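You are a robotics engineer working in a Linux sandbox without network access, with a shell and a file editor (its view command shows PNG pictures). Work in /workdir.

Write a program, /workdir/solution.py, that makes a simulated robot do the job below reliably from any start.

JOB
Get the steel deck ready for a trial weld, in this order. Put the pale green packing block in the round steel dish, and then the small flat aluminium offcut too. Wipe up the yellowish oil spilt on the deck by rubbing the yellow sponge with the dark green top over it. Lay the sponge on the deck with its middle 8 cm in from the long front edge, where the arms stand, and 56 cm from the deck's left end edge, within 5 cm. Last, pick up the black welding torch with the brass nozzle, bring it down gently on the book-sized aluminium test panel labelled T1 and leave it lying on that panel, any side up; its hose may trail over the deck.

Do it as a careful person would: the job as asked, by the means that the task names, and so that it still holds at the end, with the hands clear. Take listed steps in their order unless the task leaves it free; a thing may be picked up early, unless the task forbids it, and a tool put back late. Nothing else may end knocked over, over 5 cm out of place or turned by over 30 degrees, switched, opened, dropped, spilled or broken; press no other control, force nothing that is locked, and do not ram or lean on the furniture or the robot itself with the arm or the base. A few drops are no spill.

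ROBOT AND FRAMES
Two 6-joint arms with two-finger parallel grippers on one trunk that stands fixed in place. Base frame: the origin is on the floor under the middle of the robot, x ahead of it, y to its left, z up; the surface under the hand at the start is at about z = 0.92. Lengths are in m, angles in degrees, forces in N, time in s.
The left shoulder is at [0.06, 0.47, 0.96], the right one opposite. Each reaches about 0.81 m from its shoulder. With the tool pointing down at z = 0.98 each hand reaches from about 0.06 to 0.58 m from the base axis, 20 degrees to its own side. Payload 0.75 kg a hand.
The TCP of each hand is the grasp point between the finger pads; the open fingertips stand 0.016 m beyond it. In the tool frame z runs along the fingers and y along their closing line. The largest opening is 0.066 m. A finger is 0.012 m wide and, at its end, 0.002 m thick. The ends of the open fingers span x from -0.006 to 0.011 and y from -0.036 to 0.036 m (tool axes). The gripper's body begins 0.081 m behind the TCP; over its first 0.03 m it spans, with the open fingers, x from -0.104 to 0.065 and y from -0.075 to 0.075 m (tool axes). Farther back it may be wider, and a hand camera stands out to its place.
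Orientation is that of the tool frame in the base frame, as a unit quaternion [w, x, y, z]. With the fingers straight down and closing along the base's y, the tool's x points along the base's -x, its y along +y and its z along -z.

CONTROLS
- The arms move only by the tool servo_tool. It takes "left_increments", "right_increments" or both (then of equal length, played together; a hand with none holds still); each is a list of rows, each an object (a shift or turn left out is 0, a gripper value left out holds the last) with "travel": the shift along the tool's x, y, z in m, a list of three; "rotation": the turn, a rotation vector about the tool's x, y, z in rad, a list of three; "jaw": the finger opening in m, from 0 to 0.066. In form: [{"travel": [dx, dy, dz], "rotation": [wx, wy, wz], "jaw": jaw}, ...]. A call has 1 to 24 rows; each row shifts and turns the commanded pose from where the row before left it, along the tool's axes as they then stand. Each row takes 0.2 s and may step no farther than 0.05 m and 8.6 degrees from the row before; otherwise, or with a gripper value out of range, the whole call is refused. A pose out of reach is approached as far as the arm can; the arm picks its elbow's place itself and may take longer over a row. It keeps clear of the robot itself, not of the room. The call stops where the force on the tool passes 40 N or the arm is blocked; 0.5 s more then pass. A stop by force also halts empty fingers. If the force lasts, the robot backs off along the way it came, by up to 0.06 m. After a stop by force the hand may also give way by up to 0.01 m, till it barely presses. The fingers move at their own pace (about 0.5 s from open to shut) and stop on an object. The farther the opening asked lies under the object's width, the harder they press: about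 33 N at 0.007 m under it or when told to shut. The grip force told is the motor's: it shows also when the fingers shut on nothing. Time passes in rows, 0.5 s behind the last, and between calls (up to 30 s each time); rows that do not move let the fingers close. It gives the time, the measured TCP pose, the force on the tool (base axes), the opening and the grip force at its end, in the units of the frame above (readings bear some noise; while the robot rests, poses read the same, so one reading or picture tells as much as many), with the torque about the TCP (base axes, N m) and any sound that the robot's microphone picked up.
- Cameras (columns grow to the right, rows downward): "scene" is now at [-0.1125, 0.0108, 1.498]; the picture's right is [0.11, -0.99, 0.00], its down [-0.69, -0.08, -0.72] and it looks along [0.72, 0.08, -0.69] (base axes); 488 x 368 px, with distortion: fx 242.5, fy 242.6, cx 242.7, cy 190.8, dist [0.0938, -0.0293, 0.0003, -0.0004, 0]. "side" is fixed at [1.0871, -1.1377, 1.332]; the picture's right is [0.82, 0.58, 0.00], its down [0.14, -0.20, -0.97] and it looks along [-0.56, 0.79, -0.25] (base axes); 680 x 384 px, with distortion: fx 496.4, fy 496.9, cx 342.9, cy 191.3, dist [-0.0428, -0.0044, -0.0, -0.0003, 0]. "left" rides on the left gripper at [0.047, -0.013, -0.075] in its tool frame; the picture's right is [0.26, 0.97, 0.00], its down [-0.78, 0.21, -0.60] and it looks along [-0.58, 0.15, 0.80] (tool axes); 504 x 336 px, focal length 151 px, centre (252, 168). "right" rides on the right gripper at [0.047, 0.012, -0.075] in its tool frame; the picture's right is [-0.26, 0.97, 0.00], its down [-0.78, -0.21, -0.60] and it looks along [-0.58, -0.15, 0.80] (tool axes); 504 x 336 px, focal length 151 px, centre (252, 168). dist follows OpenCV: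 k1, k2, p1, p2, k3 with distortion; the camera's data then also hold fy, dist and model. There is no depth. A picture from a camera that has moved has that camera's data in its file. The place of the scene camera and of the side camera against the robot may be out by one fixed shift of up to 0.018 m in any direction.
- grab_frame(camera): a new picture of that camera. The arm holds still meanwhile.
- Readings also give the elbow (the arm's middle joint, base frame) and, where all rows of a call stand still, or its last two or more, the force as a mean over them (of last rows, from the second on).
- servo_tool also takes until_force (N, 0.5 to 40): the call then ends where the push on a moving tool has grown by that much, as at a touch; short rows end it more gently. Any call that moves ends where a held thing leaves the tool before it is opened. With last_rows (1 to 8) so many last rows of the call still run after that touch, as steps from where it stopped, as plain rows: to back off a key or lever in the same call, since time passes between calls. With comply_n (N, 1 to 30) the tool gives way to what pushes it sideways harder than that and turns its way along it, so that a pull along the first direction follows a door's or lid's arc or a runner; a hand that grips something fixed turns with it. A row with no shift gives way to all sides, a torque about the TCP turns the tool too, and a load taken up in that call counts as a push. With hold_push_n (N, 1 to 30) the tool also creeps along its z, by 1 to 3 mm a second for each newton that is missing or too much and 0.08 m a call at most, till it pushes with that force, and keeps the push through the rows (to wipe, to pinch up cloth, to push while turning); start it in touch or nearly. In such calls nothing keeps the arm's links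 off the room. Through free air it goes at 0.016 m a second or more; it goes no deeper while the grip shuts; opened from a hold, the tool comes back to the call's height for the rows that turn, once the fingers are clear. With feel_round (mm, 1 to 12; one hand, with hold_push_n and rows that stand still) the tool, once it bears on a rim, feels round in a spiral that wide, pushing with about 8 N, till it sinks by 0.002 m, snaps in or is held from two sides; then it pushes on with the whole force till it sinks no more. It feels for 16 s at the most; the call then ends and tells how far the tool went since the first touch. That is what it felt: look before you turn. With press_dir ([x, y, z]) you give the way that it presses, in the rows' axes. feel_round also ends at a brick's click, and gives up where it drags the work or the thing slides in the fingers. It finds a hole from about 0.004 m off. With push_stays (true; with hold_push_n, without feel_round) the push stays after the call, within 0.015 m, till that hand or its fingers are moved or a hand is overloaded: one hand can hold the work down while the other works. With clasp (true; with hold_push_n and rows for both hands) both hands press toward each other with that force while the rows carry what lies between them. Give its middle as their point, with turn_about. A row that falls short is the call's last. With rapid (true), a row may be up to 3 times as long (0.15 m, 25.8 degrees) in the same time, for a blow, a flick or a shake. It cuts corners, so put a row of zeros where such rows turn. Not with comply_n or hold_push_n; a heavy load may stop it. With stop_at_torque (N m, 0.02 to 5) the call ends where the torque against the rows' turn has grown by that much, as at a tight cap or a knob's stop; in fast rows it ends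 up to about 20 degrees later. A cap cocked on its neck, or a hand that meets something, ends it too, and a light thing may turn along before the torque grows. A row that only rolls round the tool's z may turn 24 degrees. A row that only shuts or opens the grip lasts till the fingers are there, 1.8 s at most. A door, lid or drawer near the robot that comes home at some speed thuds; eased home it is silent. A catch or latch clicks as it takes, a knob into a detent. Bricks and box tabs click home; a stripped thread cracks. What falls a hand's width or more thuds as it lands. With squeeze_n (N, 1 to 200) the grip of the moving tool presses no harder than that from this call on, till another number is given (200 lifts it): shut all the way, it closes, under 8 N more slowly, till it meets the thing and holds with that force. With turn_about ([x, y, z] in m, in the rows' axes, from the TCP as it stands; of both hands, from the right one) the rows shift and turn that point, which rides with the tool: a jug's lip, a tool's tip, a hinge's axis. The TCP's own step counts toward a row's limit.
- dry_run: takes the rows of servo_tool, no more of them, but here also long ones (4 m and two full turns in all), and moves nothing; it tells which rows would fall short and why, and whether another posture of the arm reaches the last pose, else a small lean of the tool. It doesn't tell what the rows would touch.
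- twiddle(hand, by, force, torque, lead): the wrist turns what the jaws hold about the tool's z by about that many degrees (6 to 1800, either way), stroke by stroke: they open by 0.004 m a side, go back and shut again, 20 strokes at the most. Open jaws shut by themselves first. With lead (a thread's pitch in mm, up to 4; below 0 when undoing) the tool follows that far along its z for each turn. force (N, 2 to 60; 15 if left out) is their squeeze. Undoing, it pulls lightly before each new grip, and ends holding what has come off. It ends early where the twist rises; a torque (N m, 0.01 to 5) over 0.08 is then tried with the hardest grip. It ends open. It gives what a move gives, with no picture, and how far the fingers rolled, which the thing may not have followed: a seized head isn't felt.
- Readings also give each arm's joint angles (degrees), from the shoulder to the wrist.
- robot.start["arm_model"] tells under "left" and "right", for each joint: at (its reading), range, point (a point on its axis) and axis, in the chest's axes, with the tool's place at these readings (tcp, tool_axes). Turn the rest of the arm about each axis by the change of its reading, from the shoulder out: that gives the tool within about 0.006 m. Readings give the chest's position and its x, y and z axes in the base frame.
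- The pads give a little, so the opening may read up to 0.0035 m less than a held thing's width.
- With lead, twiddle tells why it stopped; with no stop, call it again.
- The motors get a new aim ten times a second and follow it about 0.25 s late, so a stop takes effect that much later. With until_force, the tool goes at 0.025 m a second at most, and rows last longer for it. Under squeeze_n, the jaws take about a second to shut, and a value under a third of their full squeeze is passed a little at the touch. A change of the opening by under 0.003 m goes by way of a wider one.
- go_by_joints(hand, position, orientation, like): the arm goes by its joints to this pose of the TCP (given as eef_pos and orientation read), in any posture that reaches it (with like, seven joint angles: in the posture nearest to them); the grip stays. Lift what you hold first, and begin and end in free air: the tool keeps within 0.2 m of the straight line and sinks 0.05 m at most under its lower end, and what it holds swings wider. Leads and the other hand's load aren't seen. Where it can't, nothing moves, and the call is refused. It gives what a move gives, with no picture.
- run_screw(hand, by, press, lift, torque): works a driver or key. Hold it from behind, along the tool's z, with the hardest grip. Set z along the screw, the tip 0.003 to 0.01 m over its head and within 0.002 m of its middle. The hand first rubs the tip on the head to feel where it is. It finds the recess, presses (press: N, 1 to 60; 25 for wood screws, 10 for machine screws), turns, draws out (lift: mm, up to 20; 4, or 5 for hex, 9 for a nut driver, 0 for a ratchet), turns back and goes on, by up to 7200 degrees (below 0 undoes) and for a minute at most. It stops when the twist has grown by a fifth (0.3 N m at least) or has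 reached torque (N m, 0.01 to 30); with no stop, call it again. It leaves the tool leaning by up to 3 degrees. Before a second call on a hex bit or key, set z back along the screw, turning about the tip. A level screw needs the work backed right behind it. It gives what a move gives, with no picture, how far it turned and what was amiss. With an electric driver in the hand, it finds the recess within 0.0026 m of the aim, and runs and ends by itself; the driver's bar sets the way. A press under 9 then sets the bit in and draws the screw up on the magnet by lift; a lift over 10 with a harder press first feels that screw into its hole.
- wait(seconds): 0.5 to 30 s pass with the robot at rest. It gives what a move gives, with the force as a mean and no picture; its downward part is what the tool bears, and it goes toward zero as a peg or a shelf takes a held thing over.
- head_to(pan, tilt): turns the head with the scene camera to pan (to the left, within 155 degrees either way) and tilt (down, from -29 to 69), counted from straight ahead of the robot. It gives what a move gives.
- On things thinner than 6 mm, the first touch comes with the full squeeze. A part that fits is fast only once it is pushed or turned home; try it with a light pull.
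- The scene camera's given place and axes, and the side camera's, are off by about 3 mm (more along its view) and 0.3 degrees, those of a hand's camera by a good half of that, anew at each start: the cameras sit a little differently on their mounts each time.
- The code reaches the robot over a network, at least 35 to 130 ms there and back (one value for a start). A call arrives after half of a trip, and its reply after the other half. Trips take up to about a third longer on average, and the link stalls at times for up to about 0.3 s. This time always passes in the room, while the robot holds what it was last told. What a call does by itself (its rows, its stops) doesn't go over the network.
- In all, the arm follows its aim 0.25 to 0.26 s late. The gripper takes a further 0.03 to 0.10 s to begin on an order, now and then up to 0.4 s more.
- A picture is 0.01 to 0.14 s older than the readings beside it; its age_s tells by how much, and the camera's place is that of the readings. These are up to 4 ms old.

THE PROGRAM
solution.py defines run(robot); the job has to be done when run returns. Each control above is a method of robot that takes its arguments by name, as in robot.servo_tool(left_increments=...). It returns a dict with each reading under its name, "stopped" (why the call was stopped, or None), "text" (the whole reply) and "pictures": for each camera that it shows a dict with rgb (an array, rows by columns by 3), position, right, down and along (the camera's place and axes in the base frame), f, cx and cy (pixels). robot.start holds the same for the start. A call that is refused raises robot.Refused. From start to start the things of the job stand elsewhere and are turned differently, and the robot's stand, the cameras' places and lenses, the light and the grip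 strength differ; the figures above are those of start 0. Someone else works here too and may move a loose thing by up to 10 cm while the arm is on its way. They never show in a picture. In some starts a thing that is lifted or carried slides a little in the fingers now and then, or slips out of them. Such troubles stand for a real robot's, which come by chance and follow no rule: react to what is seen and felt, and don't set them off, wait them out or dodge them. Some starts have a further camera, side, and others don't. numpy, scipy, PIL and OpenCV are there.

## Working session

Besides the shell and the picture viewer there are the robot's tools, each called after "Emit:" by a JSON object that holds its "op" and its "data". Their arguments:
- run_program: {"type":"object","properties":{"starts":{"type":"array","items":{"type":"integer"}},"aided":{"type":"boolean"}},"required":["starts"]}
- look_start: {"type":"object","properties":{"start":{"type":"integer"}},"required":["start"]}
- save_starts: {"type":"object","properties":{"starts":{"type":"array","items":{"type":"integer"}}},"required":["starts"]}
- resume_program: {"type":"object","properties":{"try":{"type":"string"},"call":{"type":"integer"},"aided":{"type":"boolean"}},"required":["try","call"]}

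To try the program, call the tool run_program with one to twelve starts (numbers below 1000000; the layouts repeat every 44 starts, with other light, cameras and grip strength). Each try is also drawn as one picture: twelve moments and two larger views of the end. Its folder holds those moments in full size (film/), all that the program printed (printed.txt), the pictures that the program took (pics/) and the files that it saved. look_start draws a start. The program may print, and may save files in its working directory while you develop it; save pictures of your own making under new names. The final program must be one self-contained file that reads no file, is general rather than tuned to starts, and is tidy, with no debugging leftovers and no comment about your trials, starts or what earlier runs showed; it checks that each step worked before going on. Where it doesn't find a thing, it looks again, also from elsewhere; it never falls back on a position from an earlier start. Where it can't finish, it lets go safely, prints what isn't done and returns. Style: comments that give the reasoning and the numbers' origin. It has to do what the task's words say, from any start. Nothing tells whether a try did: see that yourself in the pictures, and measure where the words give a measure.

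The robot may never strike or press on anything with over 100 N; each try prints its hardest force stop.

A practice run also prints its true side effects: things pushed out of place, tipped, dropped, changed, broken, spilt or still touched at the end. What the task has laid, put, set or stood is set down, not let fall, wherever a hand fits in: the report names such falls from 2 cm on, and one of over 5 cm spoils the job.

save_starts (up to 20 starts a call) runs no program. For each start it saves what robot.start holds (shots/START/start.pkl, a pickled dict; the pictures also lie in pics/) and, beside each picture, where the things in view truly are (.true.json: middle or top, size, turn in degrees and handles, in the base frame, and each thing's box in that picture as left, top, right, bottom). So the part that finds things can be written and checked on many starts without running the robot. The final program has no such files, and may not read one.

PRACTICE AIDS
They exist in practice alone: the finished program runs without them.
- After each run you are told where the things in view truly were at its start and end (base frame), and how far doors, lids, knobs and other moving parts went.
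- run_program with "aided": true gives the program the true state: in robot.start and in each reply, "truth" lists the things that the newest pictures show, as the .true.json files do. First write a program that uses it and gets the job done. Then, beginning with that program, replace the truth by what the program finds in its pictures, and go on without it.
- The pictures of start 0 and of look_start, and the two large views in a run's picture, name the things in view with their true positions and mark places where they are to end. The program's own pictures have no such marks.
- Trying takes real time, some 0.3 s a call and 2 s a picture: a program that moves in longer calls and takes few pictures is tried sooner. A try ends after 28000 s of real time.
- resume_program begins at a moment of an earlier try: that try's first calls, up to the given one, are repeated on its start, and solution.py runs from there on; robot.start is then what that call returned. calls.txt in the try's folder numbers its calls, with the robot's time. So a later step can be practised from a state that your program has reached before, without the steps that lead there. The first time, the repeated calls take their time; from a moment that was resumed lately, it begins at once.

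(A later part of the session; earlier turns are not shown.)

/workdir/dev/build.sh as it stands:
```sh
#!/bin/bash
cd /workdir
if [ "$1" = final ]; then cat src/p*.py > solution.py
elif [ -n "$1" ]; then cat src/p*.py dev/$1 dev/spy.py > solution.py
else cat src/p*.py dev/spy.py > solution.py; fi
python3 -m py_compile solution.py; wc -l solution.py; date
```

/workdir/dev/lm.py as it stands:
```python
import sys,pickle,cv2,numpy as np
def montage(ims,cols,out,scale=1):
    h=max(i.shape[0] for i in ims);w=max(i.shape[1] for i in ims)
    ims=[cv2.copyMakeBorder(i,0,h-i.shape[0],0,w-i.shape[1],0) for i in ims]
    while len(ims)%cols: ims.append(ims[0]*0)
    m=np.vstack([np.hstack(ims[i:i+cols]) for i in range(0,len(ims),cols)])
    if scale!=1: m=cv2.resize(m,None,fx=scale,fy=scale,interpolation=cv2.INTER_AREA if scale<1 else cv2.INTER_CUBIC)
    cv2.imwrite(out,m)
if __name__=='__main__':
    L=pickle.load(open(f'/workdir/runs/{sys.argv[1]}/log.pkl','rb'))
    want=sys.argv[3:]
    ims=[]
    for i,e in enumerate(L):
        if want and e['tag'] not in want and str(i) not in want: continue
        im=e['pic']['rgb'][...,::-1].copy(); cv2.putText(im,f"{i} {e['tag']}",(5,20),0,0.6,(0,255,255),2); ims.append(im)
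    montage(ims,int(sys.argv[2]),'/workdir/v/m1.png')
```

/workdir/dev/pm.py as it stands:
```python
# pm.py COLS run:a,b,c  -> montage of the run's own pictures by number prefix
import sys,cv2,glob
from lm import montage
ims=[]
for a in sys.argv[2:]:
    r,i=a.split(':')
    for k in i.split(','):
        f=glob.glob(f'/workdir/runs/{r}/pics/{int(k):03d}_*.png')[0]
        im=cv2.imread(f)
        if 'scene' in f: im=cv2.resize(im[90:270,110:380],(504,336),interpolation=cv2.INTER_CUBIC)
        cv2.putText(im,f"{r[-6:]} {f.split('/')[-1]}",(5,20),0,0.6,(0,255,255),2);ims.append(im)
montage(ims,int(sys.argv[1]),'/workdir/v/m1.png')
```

```bash
cd /workdir; for r in runs/036* runs/037*; do echo $r; grep -v "^  #.*[lr][0-9]* " $r/out.txt | grep -v "PIC\|oil \[" | cut -c1-170 | head -70; done
```

```text
runs/036_start2042
> put_in_dish block
> survey panel dish
   known panelP(0.368,-0.372,0.920,-84 w150) dishP(0.301,0.040,0.920,0) blockP(0.315,0.004,0.934,103 w40) spongeP(0.479,0.052,0.920,90 w60) torchP(0.700,-0.457,0.920,-45 
> take block .
> sight left block
      find_block 0.00 None
      find_block 0.48 P(0.296,0.006,0.942,86 w40) [-3.1  1.7] -23.3
      find_block 0.73 P(0.303,-0.003,0.934,71 w40) [-2.1  2.3] 5.1
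< sight P(0.303,-0.003,0.934,71 w40)
> sight left block
      find_block 0.00 None
      find_block 0.10 P(0.314,0.036,0.942,126 w40) [ 6.9 -8.7] -22.9
      find_block 0.66 P(0.316,-0.003,0.934,69 w40) [-2.  -8.9] 4.3
< sight P(0.316,-0.003,0.934,69 w40)
> grasp left G(block left p10 r0 o0) P(0.316,-0.003,0.934,-111 w40)
> sight left block
      find_block 0.00 None
      find_block 0.17 P(0.320,0.036,0.942,128 w40) [  5.2 -12.1] -13.7
      find_block 0.72 P(0.297,0.005,0.934,80 w40) [4.7 7.1] 1.7
< sight P(0.297,0.005,0.934,80 w40)
<! grasp the block has moved
<! take the block has moved
<! put_in_dish the block has moved
> let_go
> put_in_dish block
> survey panel dish
   known panelP(0.357,-0.379,0.920,-84 w150) dishP(0.289,0.034,0.920,0) blockP(0.303,-0.003,0.934,101 w40) spongeP(0.467,0.045,0.920,91 w60) torchP(0.688,-0.465,0.920,-45
> take block .
> sight left block
      find_block 0.00 None
      find_block 0.49 P(0.296,0.006,0.942,43 w40) [-0.6 -2.6] -13.1
      find_block 0.72 P(0.300,-0.003,0.934,74 w40) [-2.8  4.7] 4.6
< sight P(0.300,-0.003,0.934,74 w40)
> sight left block
      find_block 0.00 None
      find_block 0.00 None
      find_block 0.69 P(0.315,-0.000,0.934,70 w40) [ 1.1 -7.7] 5.4
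< sight P(0.315,-0.000,0.934,70 w40)
> grasp left G(block left p15 r0 o0) P(0.315,-0.000,0.934,-110 w40)
> sight left block
      find_block 0.00 None
      find_block 0.06 P(0.326,0.050,0.942,138 w40) [ 8.7 -0.6] -13.7
      find_block 0.71 P(0.298,0.005,0.934,81 w40) [6.6 6.1] 3.4
< sight P(0.298,0.005,0.934,81 w40)
< take (G(block left p15 r0 o0),4.92)
> stage G(block left p15 r0 o0) (0.06,0.04,0.04) .
> carry G(block left p15 r0 o0) P(0.375,0.145,0.920,-45 w40)
> set_down G(block left p15 r0 o0) P(0.375,0.145,0.920,-45 w40)
< put_in_dish False
> put_in_dish block
> survey panel dish
   known panelP(0.355,-0.379,0.920,-84 w150) dishP(0.289,0.037,0.920,0) spongeP(0.466,0.045,0.920,90 w60) torchP(0.686,-0.464,0.920,-45 w36) nozzleP(0.531,-0.358,0.920,1 
> take block .
> sight left block
      find_block 0.94 P(0.373,0.148,0.920,-47 w40) [ 1.7 -2.8] 4.1
      find_block 0.75 P(0.338,0.156,0.942,43 w40) [0.1 2.5] -1.6
      find_block 0.79 P(0.342,0.154,0.934,-139 w40) [1.7 2.3] -3.1
< sight P(0.373,0.148,0.920,-47 w40)
> grasp left G(block left p0 r0 o0) P(0.373,0.148,0.920,-47 w40)
> sight left block
      find_block 0.95 P(0.371,0.149,0.920,133 w40) [ 2.4 -2. ] 3.5
      find_block 0.55 P(0.372,0.149,0.942,133 w40) [ 2.5 -3. ] 25.0
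      find_block 0.78 P(0.371,0.142,0.934,134 w40) [-7.9 -5.8] 6.8
< sight P(0.371,0.149,0.920,133 w40)
< take (G(block left p0 r0 o0),4.259)
> over_rim G(block left p0 r0 o0) P(0.299,0.049,0.934,-40)
> carry G(block left p0 r0 o0) P(0.369,0.146,0.962,-40) 0.012
> sight left dish
      find_dish 0.54 P(0.306,0.046,0.920,0)
< sight P(0.306,0.046,0.920,0)
runs/037_start2031
> put_in_dish block
> survey panel dish
   known panelP(0.403,-0.325,0.920,-84 w150) dishP(0.343,0.262,0.920,0) blockP(0.357,-0.174,0.920,111 w40) spongeP(0.553,0.126,0.920,168 w60) torchP(0.707,-0.315,0.920,-4
> take block .
> sight right block
      find_block 0.84 P(0.345,-0.175,0.920,95 w40) [ 1.1 -1. ] 2.9
      find_block 0.68 P(0.353,-0.204,0.942,-4 w40) [-7.9  3.5] 5.0
< sight P(0.345,-0.175,0.920,95 w40)
> sight right block
      find_block 0.84 P(0.345,-0.177,0.920,95 w40) [ 0.4 -0. ] 3.1
      find_block 0.52 P(0.344,-0.203,0.942,-167 w40) [-6.7 -8.4] 12.5
< sight P(0.345,-0.177,0.920,95 w40)
> grasp right G(block right p5 r0 o0) P(0.345,-0.177,0.920,95 w40)
> sight right block
      find_block 0.85 P(0.345,-0.176,0.920,95 w40) [0.9 0.1] 2.2
      find_block 0.32 P(0.341,-0.202,0.942,-164 w40) [-8.4 -7.6] 21.4
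< sight P(0.345,-0.176,0.920,95 w40)
< take (G(block right p5 r0 o0),5.095)
> stage G(block right p5 r0 o0) (0.06,0.04,0.04) .
> carry G(block right p5 r0 o0) P(0.270,-0.005,0.920,90 w40)
<! carry the right hand lost its grip
<! stage the right hand lost its grip
<! put_in_dish the right hand lost its grip
> let_go
> put_in_dish block
> survey panel dish
   known panelP(0.391,-0.327,0.920,-84 w150) dishP(0.331,0.259,0.920,0) spongeP(0.541,0.124,0.920,-13 w60) torchP(0.695,-0.316,0.920,-48 w36) nozzleP(0.541,-0.202,0.920,-
> take block .
> sight right block
      find_block 0.84 P(0.337,-0.178,0.920,96 w40) [-0.2 -0.3] 3.9
      find_block 0.60 P(0.341,-0.210,0.942,-177 w40) [-5.1  7.4] 0.9
< sight P(0.337,-0.178,0.920,96 w40)
> sight right block
      find_block 0.85 P(0.338,-0.177,0.920,96 w40) [ 0.2 -0.6] 3.4
      find_block 0.56 P(0.337,-0.205,0.942,-165 w40) [-7.2 -7.9] 10.4
< sight P(0.338,-0.177,0.920,96 w40)
> grasp right G(block right p5 r0 o0) P(0.338,-0.177,0.920,96 w40)
> sight right block
      find_block 0.85 P(0.337,-0.177,0.920,96 w40) [ 0.7 -0.6] 2.4
      find_block 0.41 P(0.334,-0.203,0.942,-164 w40) [-7.9 -7.5] 18.2
< sight P(0.337,-0.177,0.920,96 w40)
< take (G(block right p5 r0 o0),4.988)
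> stage G(block right p5 r0 o0) (0.06,0.04,0.04) .
> carry G(block right p5 r0 o0) P(0.255,-0.005,0.920,90 w40)
<! carry the right hand lost its grip
<! stage the right hand lost its grip
<! put_in_dish the right hand lost its grip
> let_go
> put_in_dish block
> survey panel dish
   known panelP(0.391,-0.331,0.920,-84 w150) dishP(0.331,0.259,0.920,0) spongeP(0.541,0.123,0.920,168 w60) torchP(0.696,-0.317,0.920,-48 w36) nozzleP(0.541,-0.203,0.920,-
> take block .
> sight right block
      find_block 0.94 P(0.337,-0.153,0.920,127 w40) [ 2.4 -3.2] 2.4
      find_block 0.71 P(0.342,-0.185,0.942,37 w40) [-4.9  0.6] -3.5
< sight P(0.337,-0.153,0.920,127 w40)
> grasp right G(block right p5 r0 o0) P(0.337,-0.153,0.920,127 w40)
> sight right block
      find_block 0.95 P(0.334,-0.154,0.920,127 w40) [ 0.7 -2.8] 3.5
      find_block 0.56 P(0.335,-0.153,0.942,127 w40) [ 1.7 -3. ] 24.9
< sight P(0.334,-0.154,0.920,127 w40)
< take (G(block right p5 r0 o0),4.899)
> stage G(block right p5 r0 o0) (0.072,0.04,0.016) .
> carry G(block right p5 r0 o0) P(0.255,-0.005,0.920,90 w40)
> set_down G(block right p5 r0 o0) P(0.255,-0.005,0.920,90 w40)
< put_in_dish False
> put_in_dish block
> survey panel dish
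   known panelP(0.391,-0.328,0.920,-84 w150) dishP(0.331,0.259,0.920,0) spongeP(0.541,0.123,0.920,167 w60) torchP(0.695,-0.318,0.920,-48 w36) nozzleP(0.541,-0.204,0.920,-
> take block .
```

```bash
cd /workdir; cp -r src src_bak8; dev/build.sh final; cp solution.py dev/final_v3.py; python3 -m pyflakes solution.py 2>/dev/null | head; grep -c "spy\|practice" solution.py
```

```text
1822 solution.py
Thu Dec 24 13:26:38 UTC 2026
0
```

Emit:
{"op": "run_program", "data": {"starts": [2200,2205,2209,2213,2220,2224,2231,2236,2239,2243]}}

```text
start 2200: the program ran to its end; ended at 491 s after 358 calls; force stops 0; side effects: none; picture: runs/038_start2200/film.png
truly, at the start (base frame, m): packing block middle [0.378, -0.175, 0.95], turned -104.0 degrees; steel parts dish middle [0.343, 0.229, 0.941], turned 168.0 degrees; aluminium offcut middle [0.351, -0.282, 0.945], turned -104.0 degrees; sponge middle [0.558, 0.105, 0.936]; steel deck top [0.57, -0.15, 0.92], turned -90.0 degrees; welding torch middle [0.641, -0.292, 0.938], turned -90.0 degrees; aluminium test panel middle [0.383, -0.238, 0.931], turned -104.0 degrees; gas nozzle middle [0.54, -0.202, 0.93], turned -90.0 degrees; torch trigger middle [0.662, -0.303, 0.939], slid to -0.0 (shut 0.0, open 0.005); pliers middle [0.342, 0.449, 0.928], turned -90.0 degrees
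truly, at the end (base frame, m): packing block middle [0.331, 0.219, 0.942], turned -37.0 degrees; steel parts dish middle [0.343, 0.229, 0.941], turned 168.0 degrees; aluminium offcut middle [0.363, 0.251, 0.937], turned -36.0 degrees; sponge middle [0.303, 0.034, 0.936]; steel deck top [0.57, -0.15, 0.92], turned -90.0 degrees; welding torch middle [0.38, -0.279, 0.955], turned -132.0 degrees; aluminium test panel middle [0.374, -0.237, 0.931], turned -106.0 degrees; pliers middle [0.342, 0.449, 0.928], turned -90.0 degrees; torch trigger middle [0.389, -0.301, 0.957], slid to -0.0 (shut 0.0, open 0.005); torch hose middle [0.464, -0.614, 0.94]; gas nozzle middle [0.369, -0.144, 0.954], turned -134.0 degrees
truly, parts that move: torch trigger slides from 0 (shut) to 5 (open) mm: -0 at the start, -0 to -0 on the way, -0 at the end; spray bottle trigger turns from 0 (shut) to 20 (open) degrees: -0 at the start, -0 to -0 on the way, -0 at the end
All done.

start 2205: the program ran to its end; ended at 480 s after 360 calls; force stops 0; side effects: none; picture: runs/038_start2205/film.png
truly, at the start (base frame, m): packing block middle [0.36, -0.225, 0.95], turned -90.0 degrees; steel parts dish middle [0.291, 0.18, 0.941], turned 113.0 degrees; aluminium offcut middle [0.36, -0.335, 0.945], turned -90.0 degrees; sponge middle [0.516, 0.221, 0.936]; steel deck top [0.57, -0.2, 0.92], turned -90.0 degrees; welding torch middle [0.641, -0.342, 0.938], turned -90.0 degrees; aluminium test panel middle [0.38, -0.285, 0.931], turned -90.0 degrees; gas nozzle middle [0.54, -0.252, 0.93], turned -90.0 degrees; pliers middle [0.342, 0.399, 0.928], turned -90.0 degrees
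truly, at the end (base frame, m): packing block middle [0.278, 0.171, 0.942], turned -63.0 degrees; steel parts dish middle [0.291, 0.18, 0.941], turned 113.0 degrees; aluminium offcut middle [0.318, 0.192, 0.937], turned -62.0 degrees; sponge middle [0.291, -0.021, 0.936]; steel deck top [0.57, -0.2, 0.92], turned -90.0 degrees; welding torch middle [0.369, -0.358, 0.951], turned -92.0 degrees; aluminium test panel middle [0.383, -0.283, 0.931], turned -90.0 degrees; pliers middle [0.342, 0.399, 0.928], turned -90.0 degrees; torch trigger middle [0.39, -0.369, 0.954], slid to -0.0 (shut 0.0, open 0.005); gas nozzle middle [0.274, -0.261, 0.946], turned -94.0 degrees; torch hose middle [0.631, -0.633, 0.938]
truly, parts that move: torch trigger slides from 0 (shut) to 5 (open) mm: -0 at the start, -0 to -0 on the way, -0 at the end; spray bottle trigger turns from 0 (shut) to 20 (open) degrees: -0 at the start, -0 to -0 on the way, -0 at the end
Trying again: the left hand lost its grip
All done.

start 2209: the program ran to its end; ended at 431 s after 335 calls; force stops 1, the hardest at 40 N; side effects: none; picture: runs/038_start2209/film.png
truly, at the start (base frame, m): packing block middle [0.353, -0.078, 0.95], turned -108.0 degrees; steel parts dish middle [0.3, 0.346, 0.941], turned 68.0 degrees; aluminium offcut middle [0.32, -0.182, 0.945], turned -108.0 degrees; sponge middle [0.478, 0.341, 0.936]; steel deck top [0.57, -0.05, 0.92], turned -90.0 degrees; welding torch middle [0.641, -0.192, 0.938], turned -90.0 degrees; aluminium test panel middle [0.354, -0.141, 0.931], turned -108.0 degrees; gas nozzle middle [0.541, -0.101, 0.93], turned -90.0 degrees; pliers middle [0.342, 0.549, 0.928], turned -90.0 degrees; torch trigger middle [0.663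, -0.202, 0.939], slid to -0.0 (shut 0.0, open 0.005)
truly, at the end (base frame, m): packing block middle [0.308, 0.368, 0.942], turned -19.0 degrees; steel parts dish middle [0.3, 0.347, 0.941], turned 68.0 degrees; aluminium offcut middle [0.3, 0.326, 0.937], turned -21.0 degrees; sponge middle [0.296, 0.139, 0.936]; steel deck top [0.57, -0.05, 0.92], turned -90.0 degrees; welding torch middle [0.331, -0.211, 0.952], turned -113.0 degrees; aluminium test panel middle [0.358, -0.14, 0.931], turned -108.0 degrees; pliers middle [0.342, 0.549, 0.928], turned -90.0 degrees; torch hose middle [0.468, -0.525, 0.94]; torch trigger middle [0.346, -0.23, 0.954], slid to -0.0 (shut 0.0, open 0.005); gas nozzle middle [0.276, -0.087, 0.949], turned -114.0 degrees; brass earth block middle [0.506, -0.79, 0.958], turned -90.0 degrees; rubber pad middle [0.5, -0.79, 0.923], turned -88.0 degrees; scouring pad middle [0.66, 0.44, 0.925], turned -78.0 degrees
truly, parts that move: torch trigger slides from 0 (shut) to 5 (open) mm: -0 at the start, -0 to -0 on the way, -0 at the end; spray bottle trigger turns from 0 (shut) to 20 (open) degrees: -0 at the start, -0 to -0 on the way, -0 at the end
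Trying again: the right arm was stopped on its way
All done.

start 2213: the program ran to its end; ended at 455 s after 337 calls; force stops 0; side effects: shim block tipped; picture: runs/038_start2213/film.png
truly, at the start (base frame, m): packing block middle [0.339, -0.162, 0.95], turned -78.0 degrees; steel parts dish middle [0.377, 0.296, 0.941], turned 171.0 degrees; aluminium offcut middle [0.362, -0.269, 0.945], turned -78.0 degrees; sponge middle [0.594, 0.185, 0.936]; steel deck top [0.62, -0.1, 0.92], turned -90.0 degrees; welding torch middle [0.691, -0.242, 0.938], turned -90.0 degrees; aluminium test panel middle [0.371, -0.216, 0.931], turned -78.0 degrees; gas nozzle middle [0.591, -0.151, 0.93], turned -90.0 degrees
truly, at the end (base frame, m): packing block middle [0.387, 0.308, 0.942], turned -18.0 degrees; steel parts dish middle [0.377, 0.296, 0.941], turned 171.0 degrees; aluminium offcut middle [0.403, 0.284, 0.953], turned -109.0 degrees; sponge middle [0.344, 0.089, 0.936]; steel deck top [0.62, -0.1, 0.92], turned -90.0 degrees; welding torch middle [0.371, -0.283, 0.951], turned -85.0 degrees; aluminium test panel middle [0.376, -0.213, 0.931], turned -77.0 degrees; pliers middle [0.392, 0.499, 0.928], turned -90.0 degrees; torch trigger middle [0.393, -0.292, 0.954], slid to -0.0 (shut 0.0, open 0.005); gas nozzle middle [0.265, -0.199, 0.946], turned -85.0 degrees; torch hose middle [0.659, -0.533, 0.938]
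truly, parts that move: torch trigger slides from 0 (shut) to 5 (open) mm: -0 at the start, -0 to -0 on the way, -0 at the end; spray bottle trigger turns from 0 (shut) to 20 (open) degrees: -0 at the start, -0 to -0 on the way, -0 at the end
Trying again: the right hand lost its grip
Trying again: the right hand lost its grip
All done.

start 2220: the program ran to its end; ended at 402 s after 269 calls; force stops 0; side effects: packing block was let fall 2 cm into its place; picture: runs/038_start2220/film.png
truly, at the start (base frame, m): packing block middle [0.362, -0.256, 0.95], turned -113.0 degrees; steel parts dish middle [0.297, 0.115, 0.941], turned -121.0 degrees; aluminium offcut middle [0.319, -0.357, 0.945], turned -113.0 degrees; sponge middle [0.504, 0.077, 0.936]; steel deck top [0.57, -0.25, 0.92], turned -90.0 degrees; welding torch middle [0.641, -0.392, 0.938], turned -90.0 degrees; aluminium test panel middle [0.357, -0.319, 0.931], turned -113.0 degrees; pliers middle [0.342, 0.349, 0.928], turned -90.0 degrees; gas nozzle middle [0.541, -0.301, 0.93], turned -90.0 degrees; torch trigger middle [0.663, -0.402, 0.939], slid to -0.0 (shut 0.0, open 0.005)
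truly, at the end (base frame, m): packing block middle [0.311, 0.104, 0.942], turned -125.0 degrees; steel parts dish middle [0.297, 0.115, 0.941], turned -121.0 degrees; aluminium offcut middle [0.272, 0.128, 0.937], turned -124.0 degrees; sponge middle [0.296, -0.066, 0.936]; steel deck top [0.57, -0.25, 0.92], turned -90.0 degrees; welding torch middle [0.338, -0.363, 0.955], turned -146.0 degrees; aluminium test panel middle [0.356, -0.321, 0.931], turned -113.0 degrees; torch trigger middle [0.341, -0.387, 0.957], slid to -0.0 (shut 0.0, open 0.005); pliers middle [0.342, 0.349, 0.928], turned -90.0 degrees; gas nozzle middle [0.359, -0.229, 0.954], turned -147.0 degrees; torch hose middle [0.401, -0.714, 0.937]
truly, parts that move: torch trigger slides from 0 (shut) to 5 (open) mm: -0 at the start, -0 to -0 on the way, -0 at the end; spray bottle trigger turns from 0 (shut) to 20 (open) degrees: -0 at the start, -0 to -0 on the way, -0 at the end
Trying again: the right hand lost its grip
All done.

start 2224: the program ran to its end; ended at 329 s after 247 calls; force stops 0; side effects: none; picture: runs/038_start2224/film.png
truly, at the start (base frame, m): packing block middle [0.338, -0.439, 0.95], turned 88.0 degrees; steel parts dish middle [0.298, 0.115, 0.941], turned -152.0 degrees; aluminium offcut middle [0.343, -0.329, 0.945], turned 88.0 degrees; sponge middle [0.484, 0.232, 0.936]; steel deck top [0.57, -0.25, 0.92], turned -90.0 degrees; welding torch middle [0.641, -0.392, 0.938], turned -90.0 degrees; aluminium test panel middle [0.321, -0.378, 0.931], turned 88.0 degrees; pliers middle [0.342, 0.349, 0.928], turned -90.0 degrees; gas nozzle middle [0.541, -0.301, 0.93], turned -90.0 degrees; torch trigger middle [0.663, -0.402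, 0.939], slid to -0.0 (shut 0.0, open 0.005); scouring pad middle [0.66, 0.24, 0.925], turned -78.0 degrees
truly, at the end (base frame, m): packing block middle [0.308, 0.106, 0.942], turned 59.0 degrees; steel parts dish middle [0.297, 0.115, 0.941], turned -151.0 degrees; aluminium offcut middle [0.266, 0.125, 0.937], turned 59.0 degrees; sponge middle [0.294, -0.06, 0.936]; steel deck top [0.57, -0.25, 0.92], turned -90.0 degrees; welding torch middle [0.302, -0.436, 0.952], turned -101.0 degrees; aluminium test panel middle [0.316, -0.378, 0.931], turned 89.0 degrees; torch trigger middle [0.321, -0.451, 0.954], slid to -0.0 (shut 0.0, open 0.005); gas nozzle middle [0.224, -0.325, 0.95], turned -103.0 degrees; pliers middle [0.342, 0.349, 0.928], turned -90.0 degrees; torch hose middle [0.523, -0.713, 0.938]
truly, parts that move: torch trigger slides from 0 (shut) to 5 (open) mm: -0 at the start, -0 to -0 on the way, -0 at the end; spray bottle trigger turns from 0 (shut) to 20 (open) degrees: -0 at the start, -0 to -0 on the way, -0 at the end
All done.

start 2231: the program ran to its end; ended at 444 s after 329 calls; force stops 0; side effects: none; picture: runs/038_start2231/film.png
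truly, at the start (base frame, m): packing block middle [0.376, -0.214, 0.95], turned -170.0 degrees; steel parts dish middle [0.318, 0.208, 0.941], turned -6.0 degrees; aluminium offcut middle [0.268, -0.235, 0.945], turned -170.0 degrees; sponge middle [0.555, 0.096, 0.936]; steel deck top [0.57, -0.2, 0.92], turned -90.0 degrees; welding torch middle [0.641, -0.342, 0.938], turned -90.0 degrees; aluminium test panel middle [0.321, -0.245, 0.931], turned -170.0 degrees; gas nozzle middle [0.541, -0.251, 0.93], turned -90.0 degrees; pliers middle [0.342, 0.399, 0.928], turned -90.0 degrees; torch trigger middle [0.663, -0.352, 0.939], slid to -0.0 (shut 0.0, open 0.005)
truly, at the end (base frame, m): packing block middle [0.337, 0.22, 0.942], turned -44.0 degrees; steel parts dish middle [0.318, 0.208, 0.941], turned -6.0 degrees; aluminium offcut middle [0.307, 0.19, 0.937], turned -44.0 degrees; sponge middle [0.298, -0.013, 0.936]; steel deck top [0.57, -0.2, 0.92], turned -90.0 degrees; welding torch middle [0.351, -0.268, 0.955], turned -69.0 degrees; aluminium test panel middle [0.321, -0.234, 0.931], turned -172.0 degrees; pliers middle [0.342, 0.399, 0.928], turned -90.0 degrees; torch trigger middle [0.375, -0.27, 0.956], slid to -0.0 (shut 0.0, open 0.005); gas nozzle middle [0.225, -0.217, 0.954], turned -71.0 degrees
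truly, parts that move: torch trigger slides from 0 (shut) to 5 (open) mm: -0 at the start, -0 to -0 on the way, -0 at the end; spray bottle trigger turns from 0 (shut) to 20 (open) degrees: -0 at the start, -0 to -0 on the way, -0 at the end
All done.

start 2236: the program ran to its end; ended at 908 s after 611 calls; force stops 1, the hardest at 40 N; side effects: dish was pushed out of place; picture: runs/038_start2236/film.png
truly, at the start (base frame, m): packing block middle [0.296, -0.421, 0.95], turned -89.0 degrees; steel parts dish middle [0.335, 0.069, 0.941], turned 5.0 degrees; aluminium offcut middle [0.298, -0.531, 0.945], turned -89.0 degrees; sponge middle [0.473, 0.133, 0.936]; steel deck top [0.57, -0.3, 0.92], turned -90.0 degrees; welding torch middle [0.641, -0.442, 0.938], turned -90.0 degrees; aluminium test panel middle [0.317, -0.481, 0.931], turned -89.0 degrees; pliers middle [0.342, 0.299, 0.928], turned -90.0 degrees; gas nozzle middle [0.541, -0.351, 0.93], turned -90.0 degrees
truly, at the end (base frame, m): packing block middle [0.419, 0.121, 0.942], turned -168.0 degrees; steel parts dish middle [0.403, 0.135, 0.941], turned -50.0 degrees; aluminium offcut middle [0.423, 0.155, 0.937], turned -168.0 degrees; sponge middle [0.282, -0.1, 0.936]; steel deck top [0.57, -0.3, 0.92], turned -90.0 degrees; welding torch middle [0.313, -0.545, 0.953], turned -104.0 degrees; aluminium test panel middle [0.319, -0.482, 0.931], turned -90.0 degrees; gas nozzle middle [0.24, -0.43, 0.951], turned -106.0 degrees; torch trigger middle [0.331, -0.56, 0.955], slid to -0.0 (shut 0.0, open 0.005); pliers middle [0.342, 0.299, 0.928], turned -90.0 degrees
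truly, parts that move: torch trigger slides from 0 (shut) to 5 (open) mm: -0 at the start, -0 to -0 on the way, -0 at the end; spray bottle trigger turns from 0 (shut) to 20 (open) degrees: -0 at the start, -0 to -0 on the way, -0 at the end
Trying again: the left hand lost its grip
Trying again: the sponge isn't where it was
Trying again: the sponge isn't where it was
Trying again: the sponge isn't where it was
Trying again: the sponge isn't where it was
Trying again: the sponge isn't where it was
Trying again: a finger has caught the sponge's edge
All done.

start 2239: the program ran to its end; ended at 481 s after 359 calls; force stops 0; side effects: none; picture: runs/038_start2239/film.png
truly, at the start (base frame, m): packing block middle [0.401, -0.325, 0.95], turned -86.0 degrees; steel parts dish middle [0.341, 0.15, 0.941], turned 70.0 degrees; aluminium offcut middle [0.408, -0.434, 0.945], turned -86.0 degrees; sponge middle [0.533, 0.07, 0.936]; steel deck top [0.62, -0.25, 0.92], turned -90.0 degrees; welding torch middle [0.691, -0.392, 0.938], turned -90.0 degrees; aluminium test panel middle [0.425, -0.383, 0.931], turned -86.0 degrees; pliers middle [0.392, 0.349, 0.928], turned -90.0 degrees; gas nozzle middle [0.59, -0.302, 0.93], turned -90.0 degrees; scouring pad middle [0.71, 0.24, 0.925], turned -78.0 degrees
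truly, at the end (base frame, m): packing block middle [0.355, 0.167, 0.942], turned -38.0 degrees; steel parts dish middle [0.341, 0.15, 0.941], turned 70.0 degrees; aluminium offcut middle [0.327, 0.13, 0.937], turned -41.0 degrees; sponge middle [0.351, -0.057, 0.936]; steel deck top [0.62, -0.25, 0.92], turned -90.0 degrees; welding torch middle [0.416, -0.467, 0.951], turned -83.0 degrees; aluminium test panel middle [0.429, -0.382, 0.931], turned -87.0 degrees; gas nozzle middle [0.307, -0.387, 0.943], turned -84.0 degrees; torch trigger middle [0.438, -0.475, 0.954], slid to -0.0 (shut 0.0, open 0.005); pliers middle [0.392, 0.349, 0.928], turned -90.0 degrees
truly, parts that move: torch trigger slides from 0 (shut) to 5 (open) mm: -0 at the start, -0 to -0 on the way, -0 at the end; spray bottle trigger turns from 0 (shut) to 20 (open) degrees: -0 at the start, -0 to -0 on the way, -0 at the end
Trying again: the right hand lost its grip
All done.

start 2243: the program ran to its end; ended at 579 s after 420 calls; force stops 0; side effects: none; picture: runs/038_start2243/film.png
truly, at the start (base frame, m): packing block middle [0.274, -0.219, 0.95], turned 1.0 degrees; steel parts dish middle [0.301, 0.119, 0.941], turned -95.0 degrees; aluminium offcut middle [0.384, -0.217, 0.945], turned 1.0 degrees; sponge middle [0.448, 0.173, 0.936]; steel deck top [0.57, -0.25, 0.92], turned -90.0 degrees; welding torch middle [0.641, -0.392, 0.938], turned -90.0 degrees; aluminium test panel middle [0.334, -0.198, 0.931], turned 1.0 degrees; pliers middle [0.342, 0.349, 0.928], turned -90.0 degrees; gas nozzle middle [0.541, -0.301, 0.93], turned -90.0 degrees; scouring pad middle [0.66, 0.24, 0.925], turned -78.0 degrees; torch trigger middle [0.663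, -0.402, 0.939], slid to -0.0 (shut 0.0, open 0.005)
truly, at the end (base frame, m): packing block middle [0.325, 0.13, 0.942], turned 53.0 degrees; steel parts dish middle [0.313, 0.144, 0.941], turned -102.0 degrees; aluminium offcut middle [0.287, 0.164, 0.937], turned 54.0 degrees; sponge middle [0.305, -0.054, 0.936]; steel deck top [0.57, -0.25, 0.92], turned -90.0 degrees; welding torch middle [0.351, -0.247, 0.955], turned -84.0 degrees; aluminium test panel middle [0.325, -0.209, 0.931], turned -2.0 degrees; pliers middle [0.342, 0.349, 0.928], turned -90.0 degrees; torch trigger middle [0.374, -0.256, 0.957], slid to -0.0 (shut 0.0, open 0.005); gas nozzle middle [0.243, -0.166, 0.954], turned -83.0 degrees
truly, parts that move: torch trigger slides from 0 (shut) to 5 (open) mm: -0 at the start, -0 to -0 on the way, -0 at the end; spray bottle trigger turns from 0 (shut) to 20 (open) degrees: -0 at the start, -0 to -0 on the way, -0 at the end
All done.
```

```bash
cd /workdir; for r in 2213 2236 2243 2209; do echo $r; ls runs/038_start$r/pics/*.png | xargs -n1 basename | sed 's/.png//;s/_scene/s/;s/_left/l/;s/_right/r/' | tr '\n' ' '; echo; grep wait runs/038_start$r/calls.txt | tr '\n' ';'; echo; done
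```

```text
2213
000l 000r 000s 000_side 007s 009s 013r 016r 041s 045l 049l 070l 086l 092s 096r 100r 104r 139s 142l 146l 163l 176l 181s 184l 189l 239s 265s 267s 270r 273r 297s 300r 302r 335s 338r 341r 374s 

2236
000l 000r 000s 000_side 006s 008s 012r 015r 036r 056r 062s 065r 069r 073r 090r 115s 119l 122l 141l 142s 144l 145s 164s 167l 170l 186l 202l 208s 211l 216l 238s 241l 244l 254s 257l 260l 267s 270l 273l 283s 286l 289l 295s 298l 301l 311s 314l 317l 323s 326l 329l 339s 342l 345l 351s 354l 357l 367s 370l 373l 379s 382l 385l 403s 406l 410l 428s 431l 435l 475s 478r 482r 535s 566s 568s 571r 576r 604s 607r 612r 652s 
409 647.6 s wait;411 650.0 s wait;455 716.0 s wait;485 756.2 s wait;489 763.0 s wait;492 768.9 s wait;498 779.9 s wait;502 787.2 s wait;506 792.4 s wait;
2243
000l 000r 000s 000_side 007s 009s 013r 016r 035r 055r 060s 064r 068r 071r 103s 107l 111l 128l 145l 150s 153l 158l 204s 252s 255l 261s 264r 268s 271r 275s 278r 282s 285r 291s 294r 298s 301r 305r 348s 371s 373s 376r 380r 410s 413r 417r 457s 
203 288.9 s wait;
2209
000l 000r 000s 000_side 007s 009s 013r 017r 049s 053l 056l 075l 091l 097s 101r 105r 108r 138s 142l 146l 163l 179l 185s 188l 193l 235s 259s 261s 264r 267r 300s 303r 305r 336s 339r 342r 371s 
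```

View /workdir/runs/038_start2236/film.png

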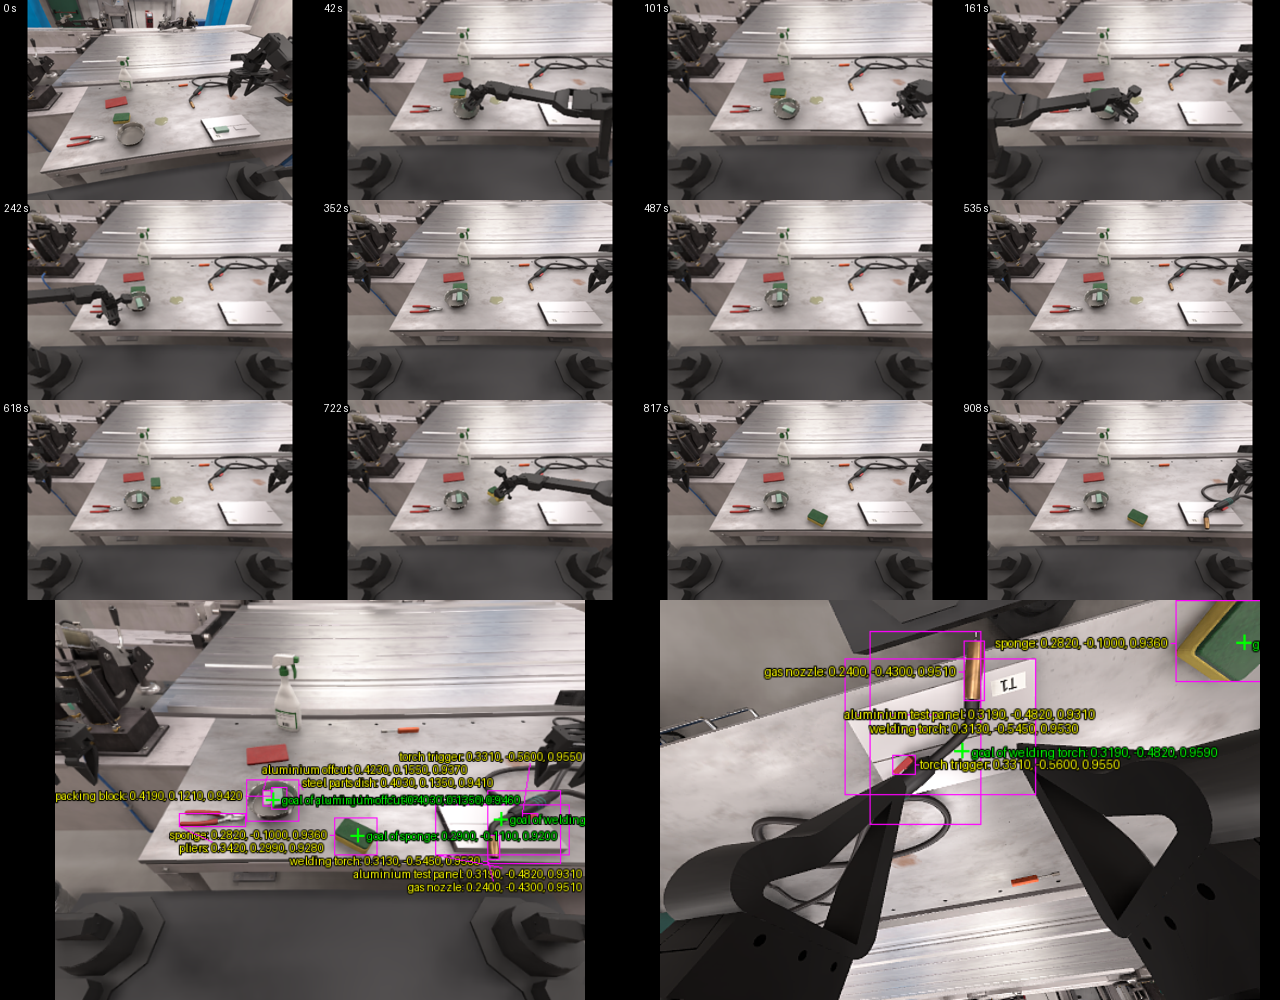

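```bash
cd /workdir/dev && python3 pm.py 4 038_start2236:8,36,56,62,90,115,122,141,142,144,145,164,186,202,208,216 && cp ../v/m1.png ../v/m2.png && python3 pm.py 4 038_start2213:16,41,45,49,70,86,163,176,181,297,300,335 038_start2243:150,158,204,252,255,261,298,301
```

```text
(no output)
```

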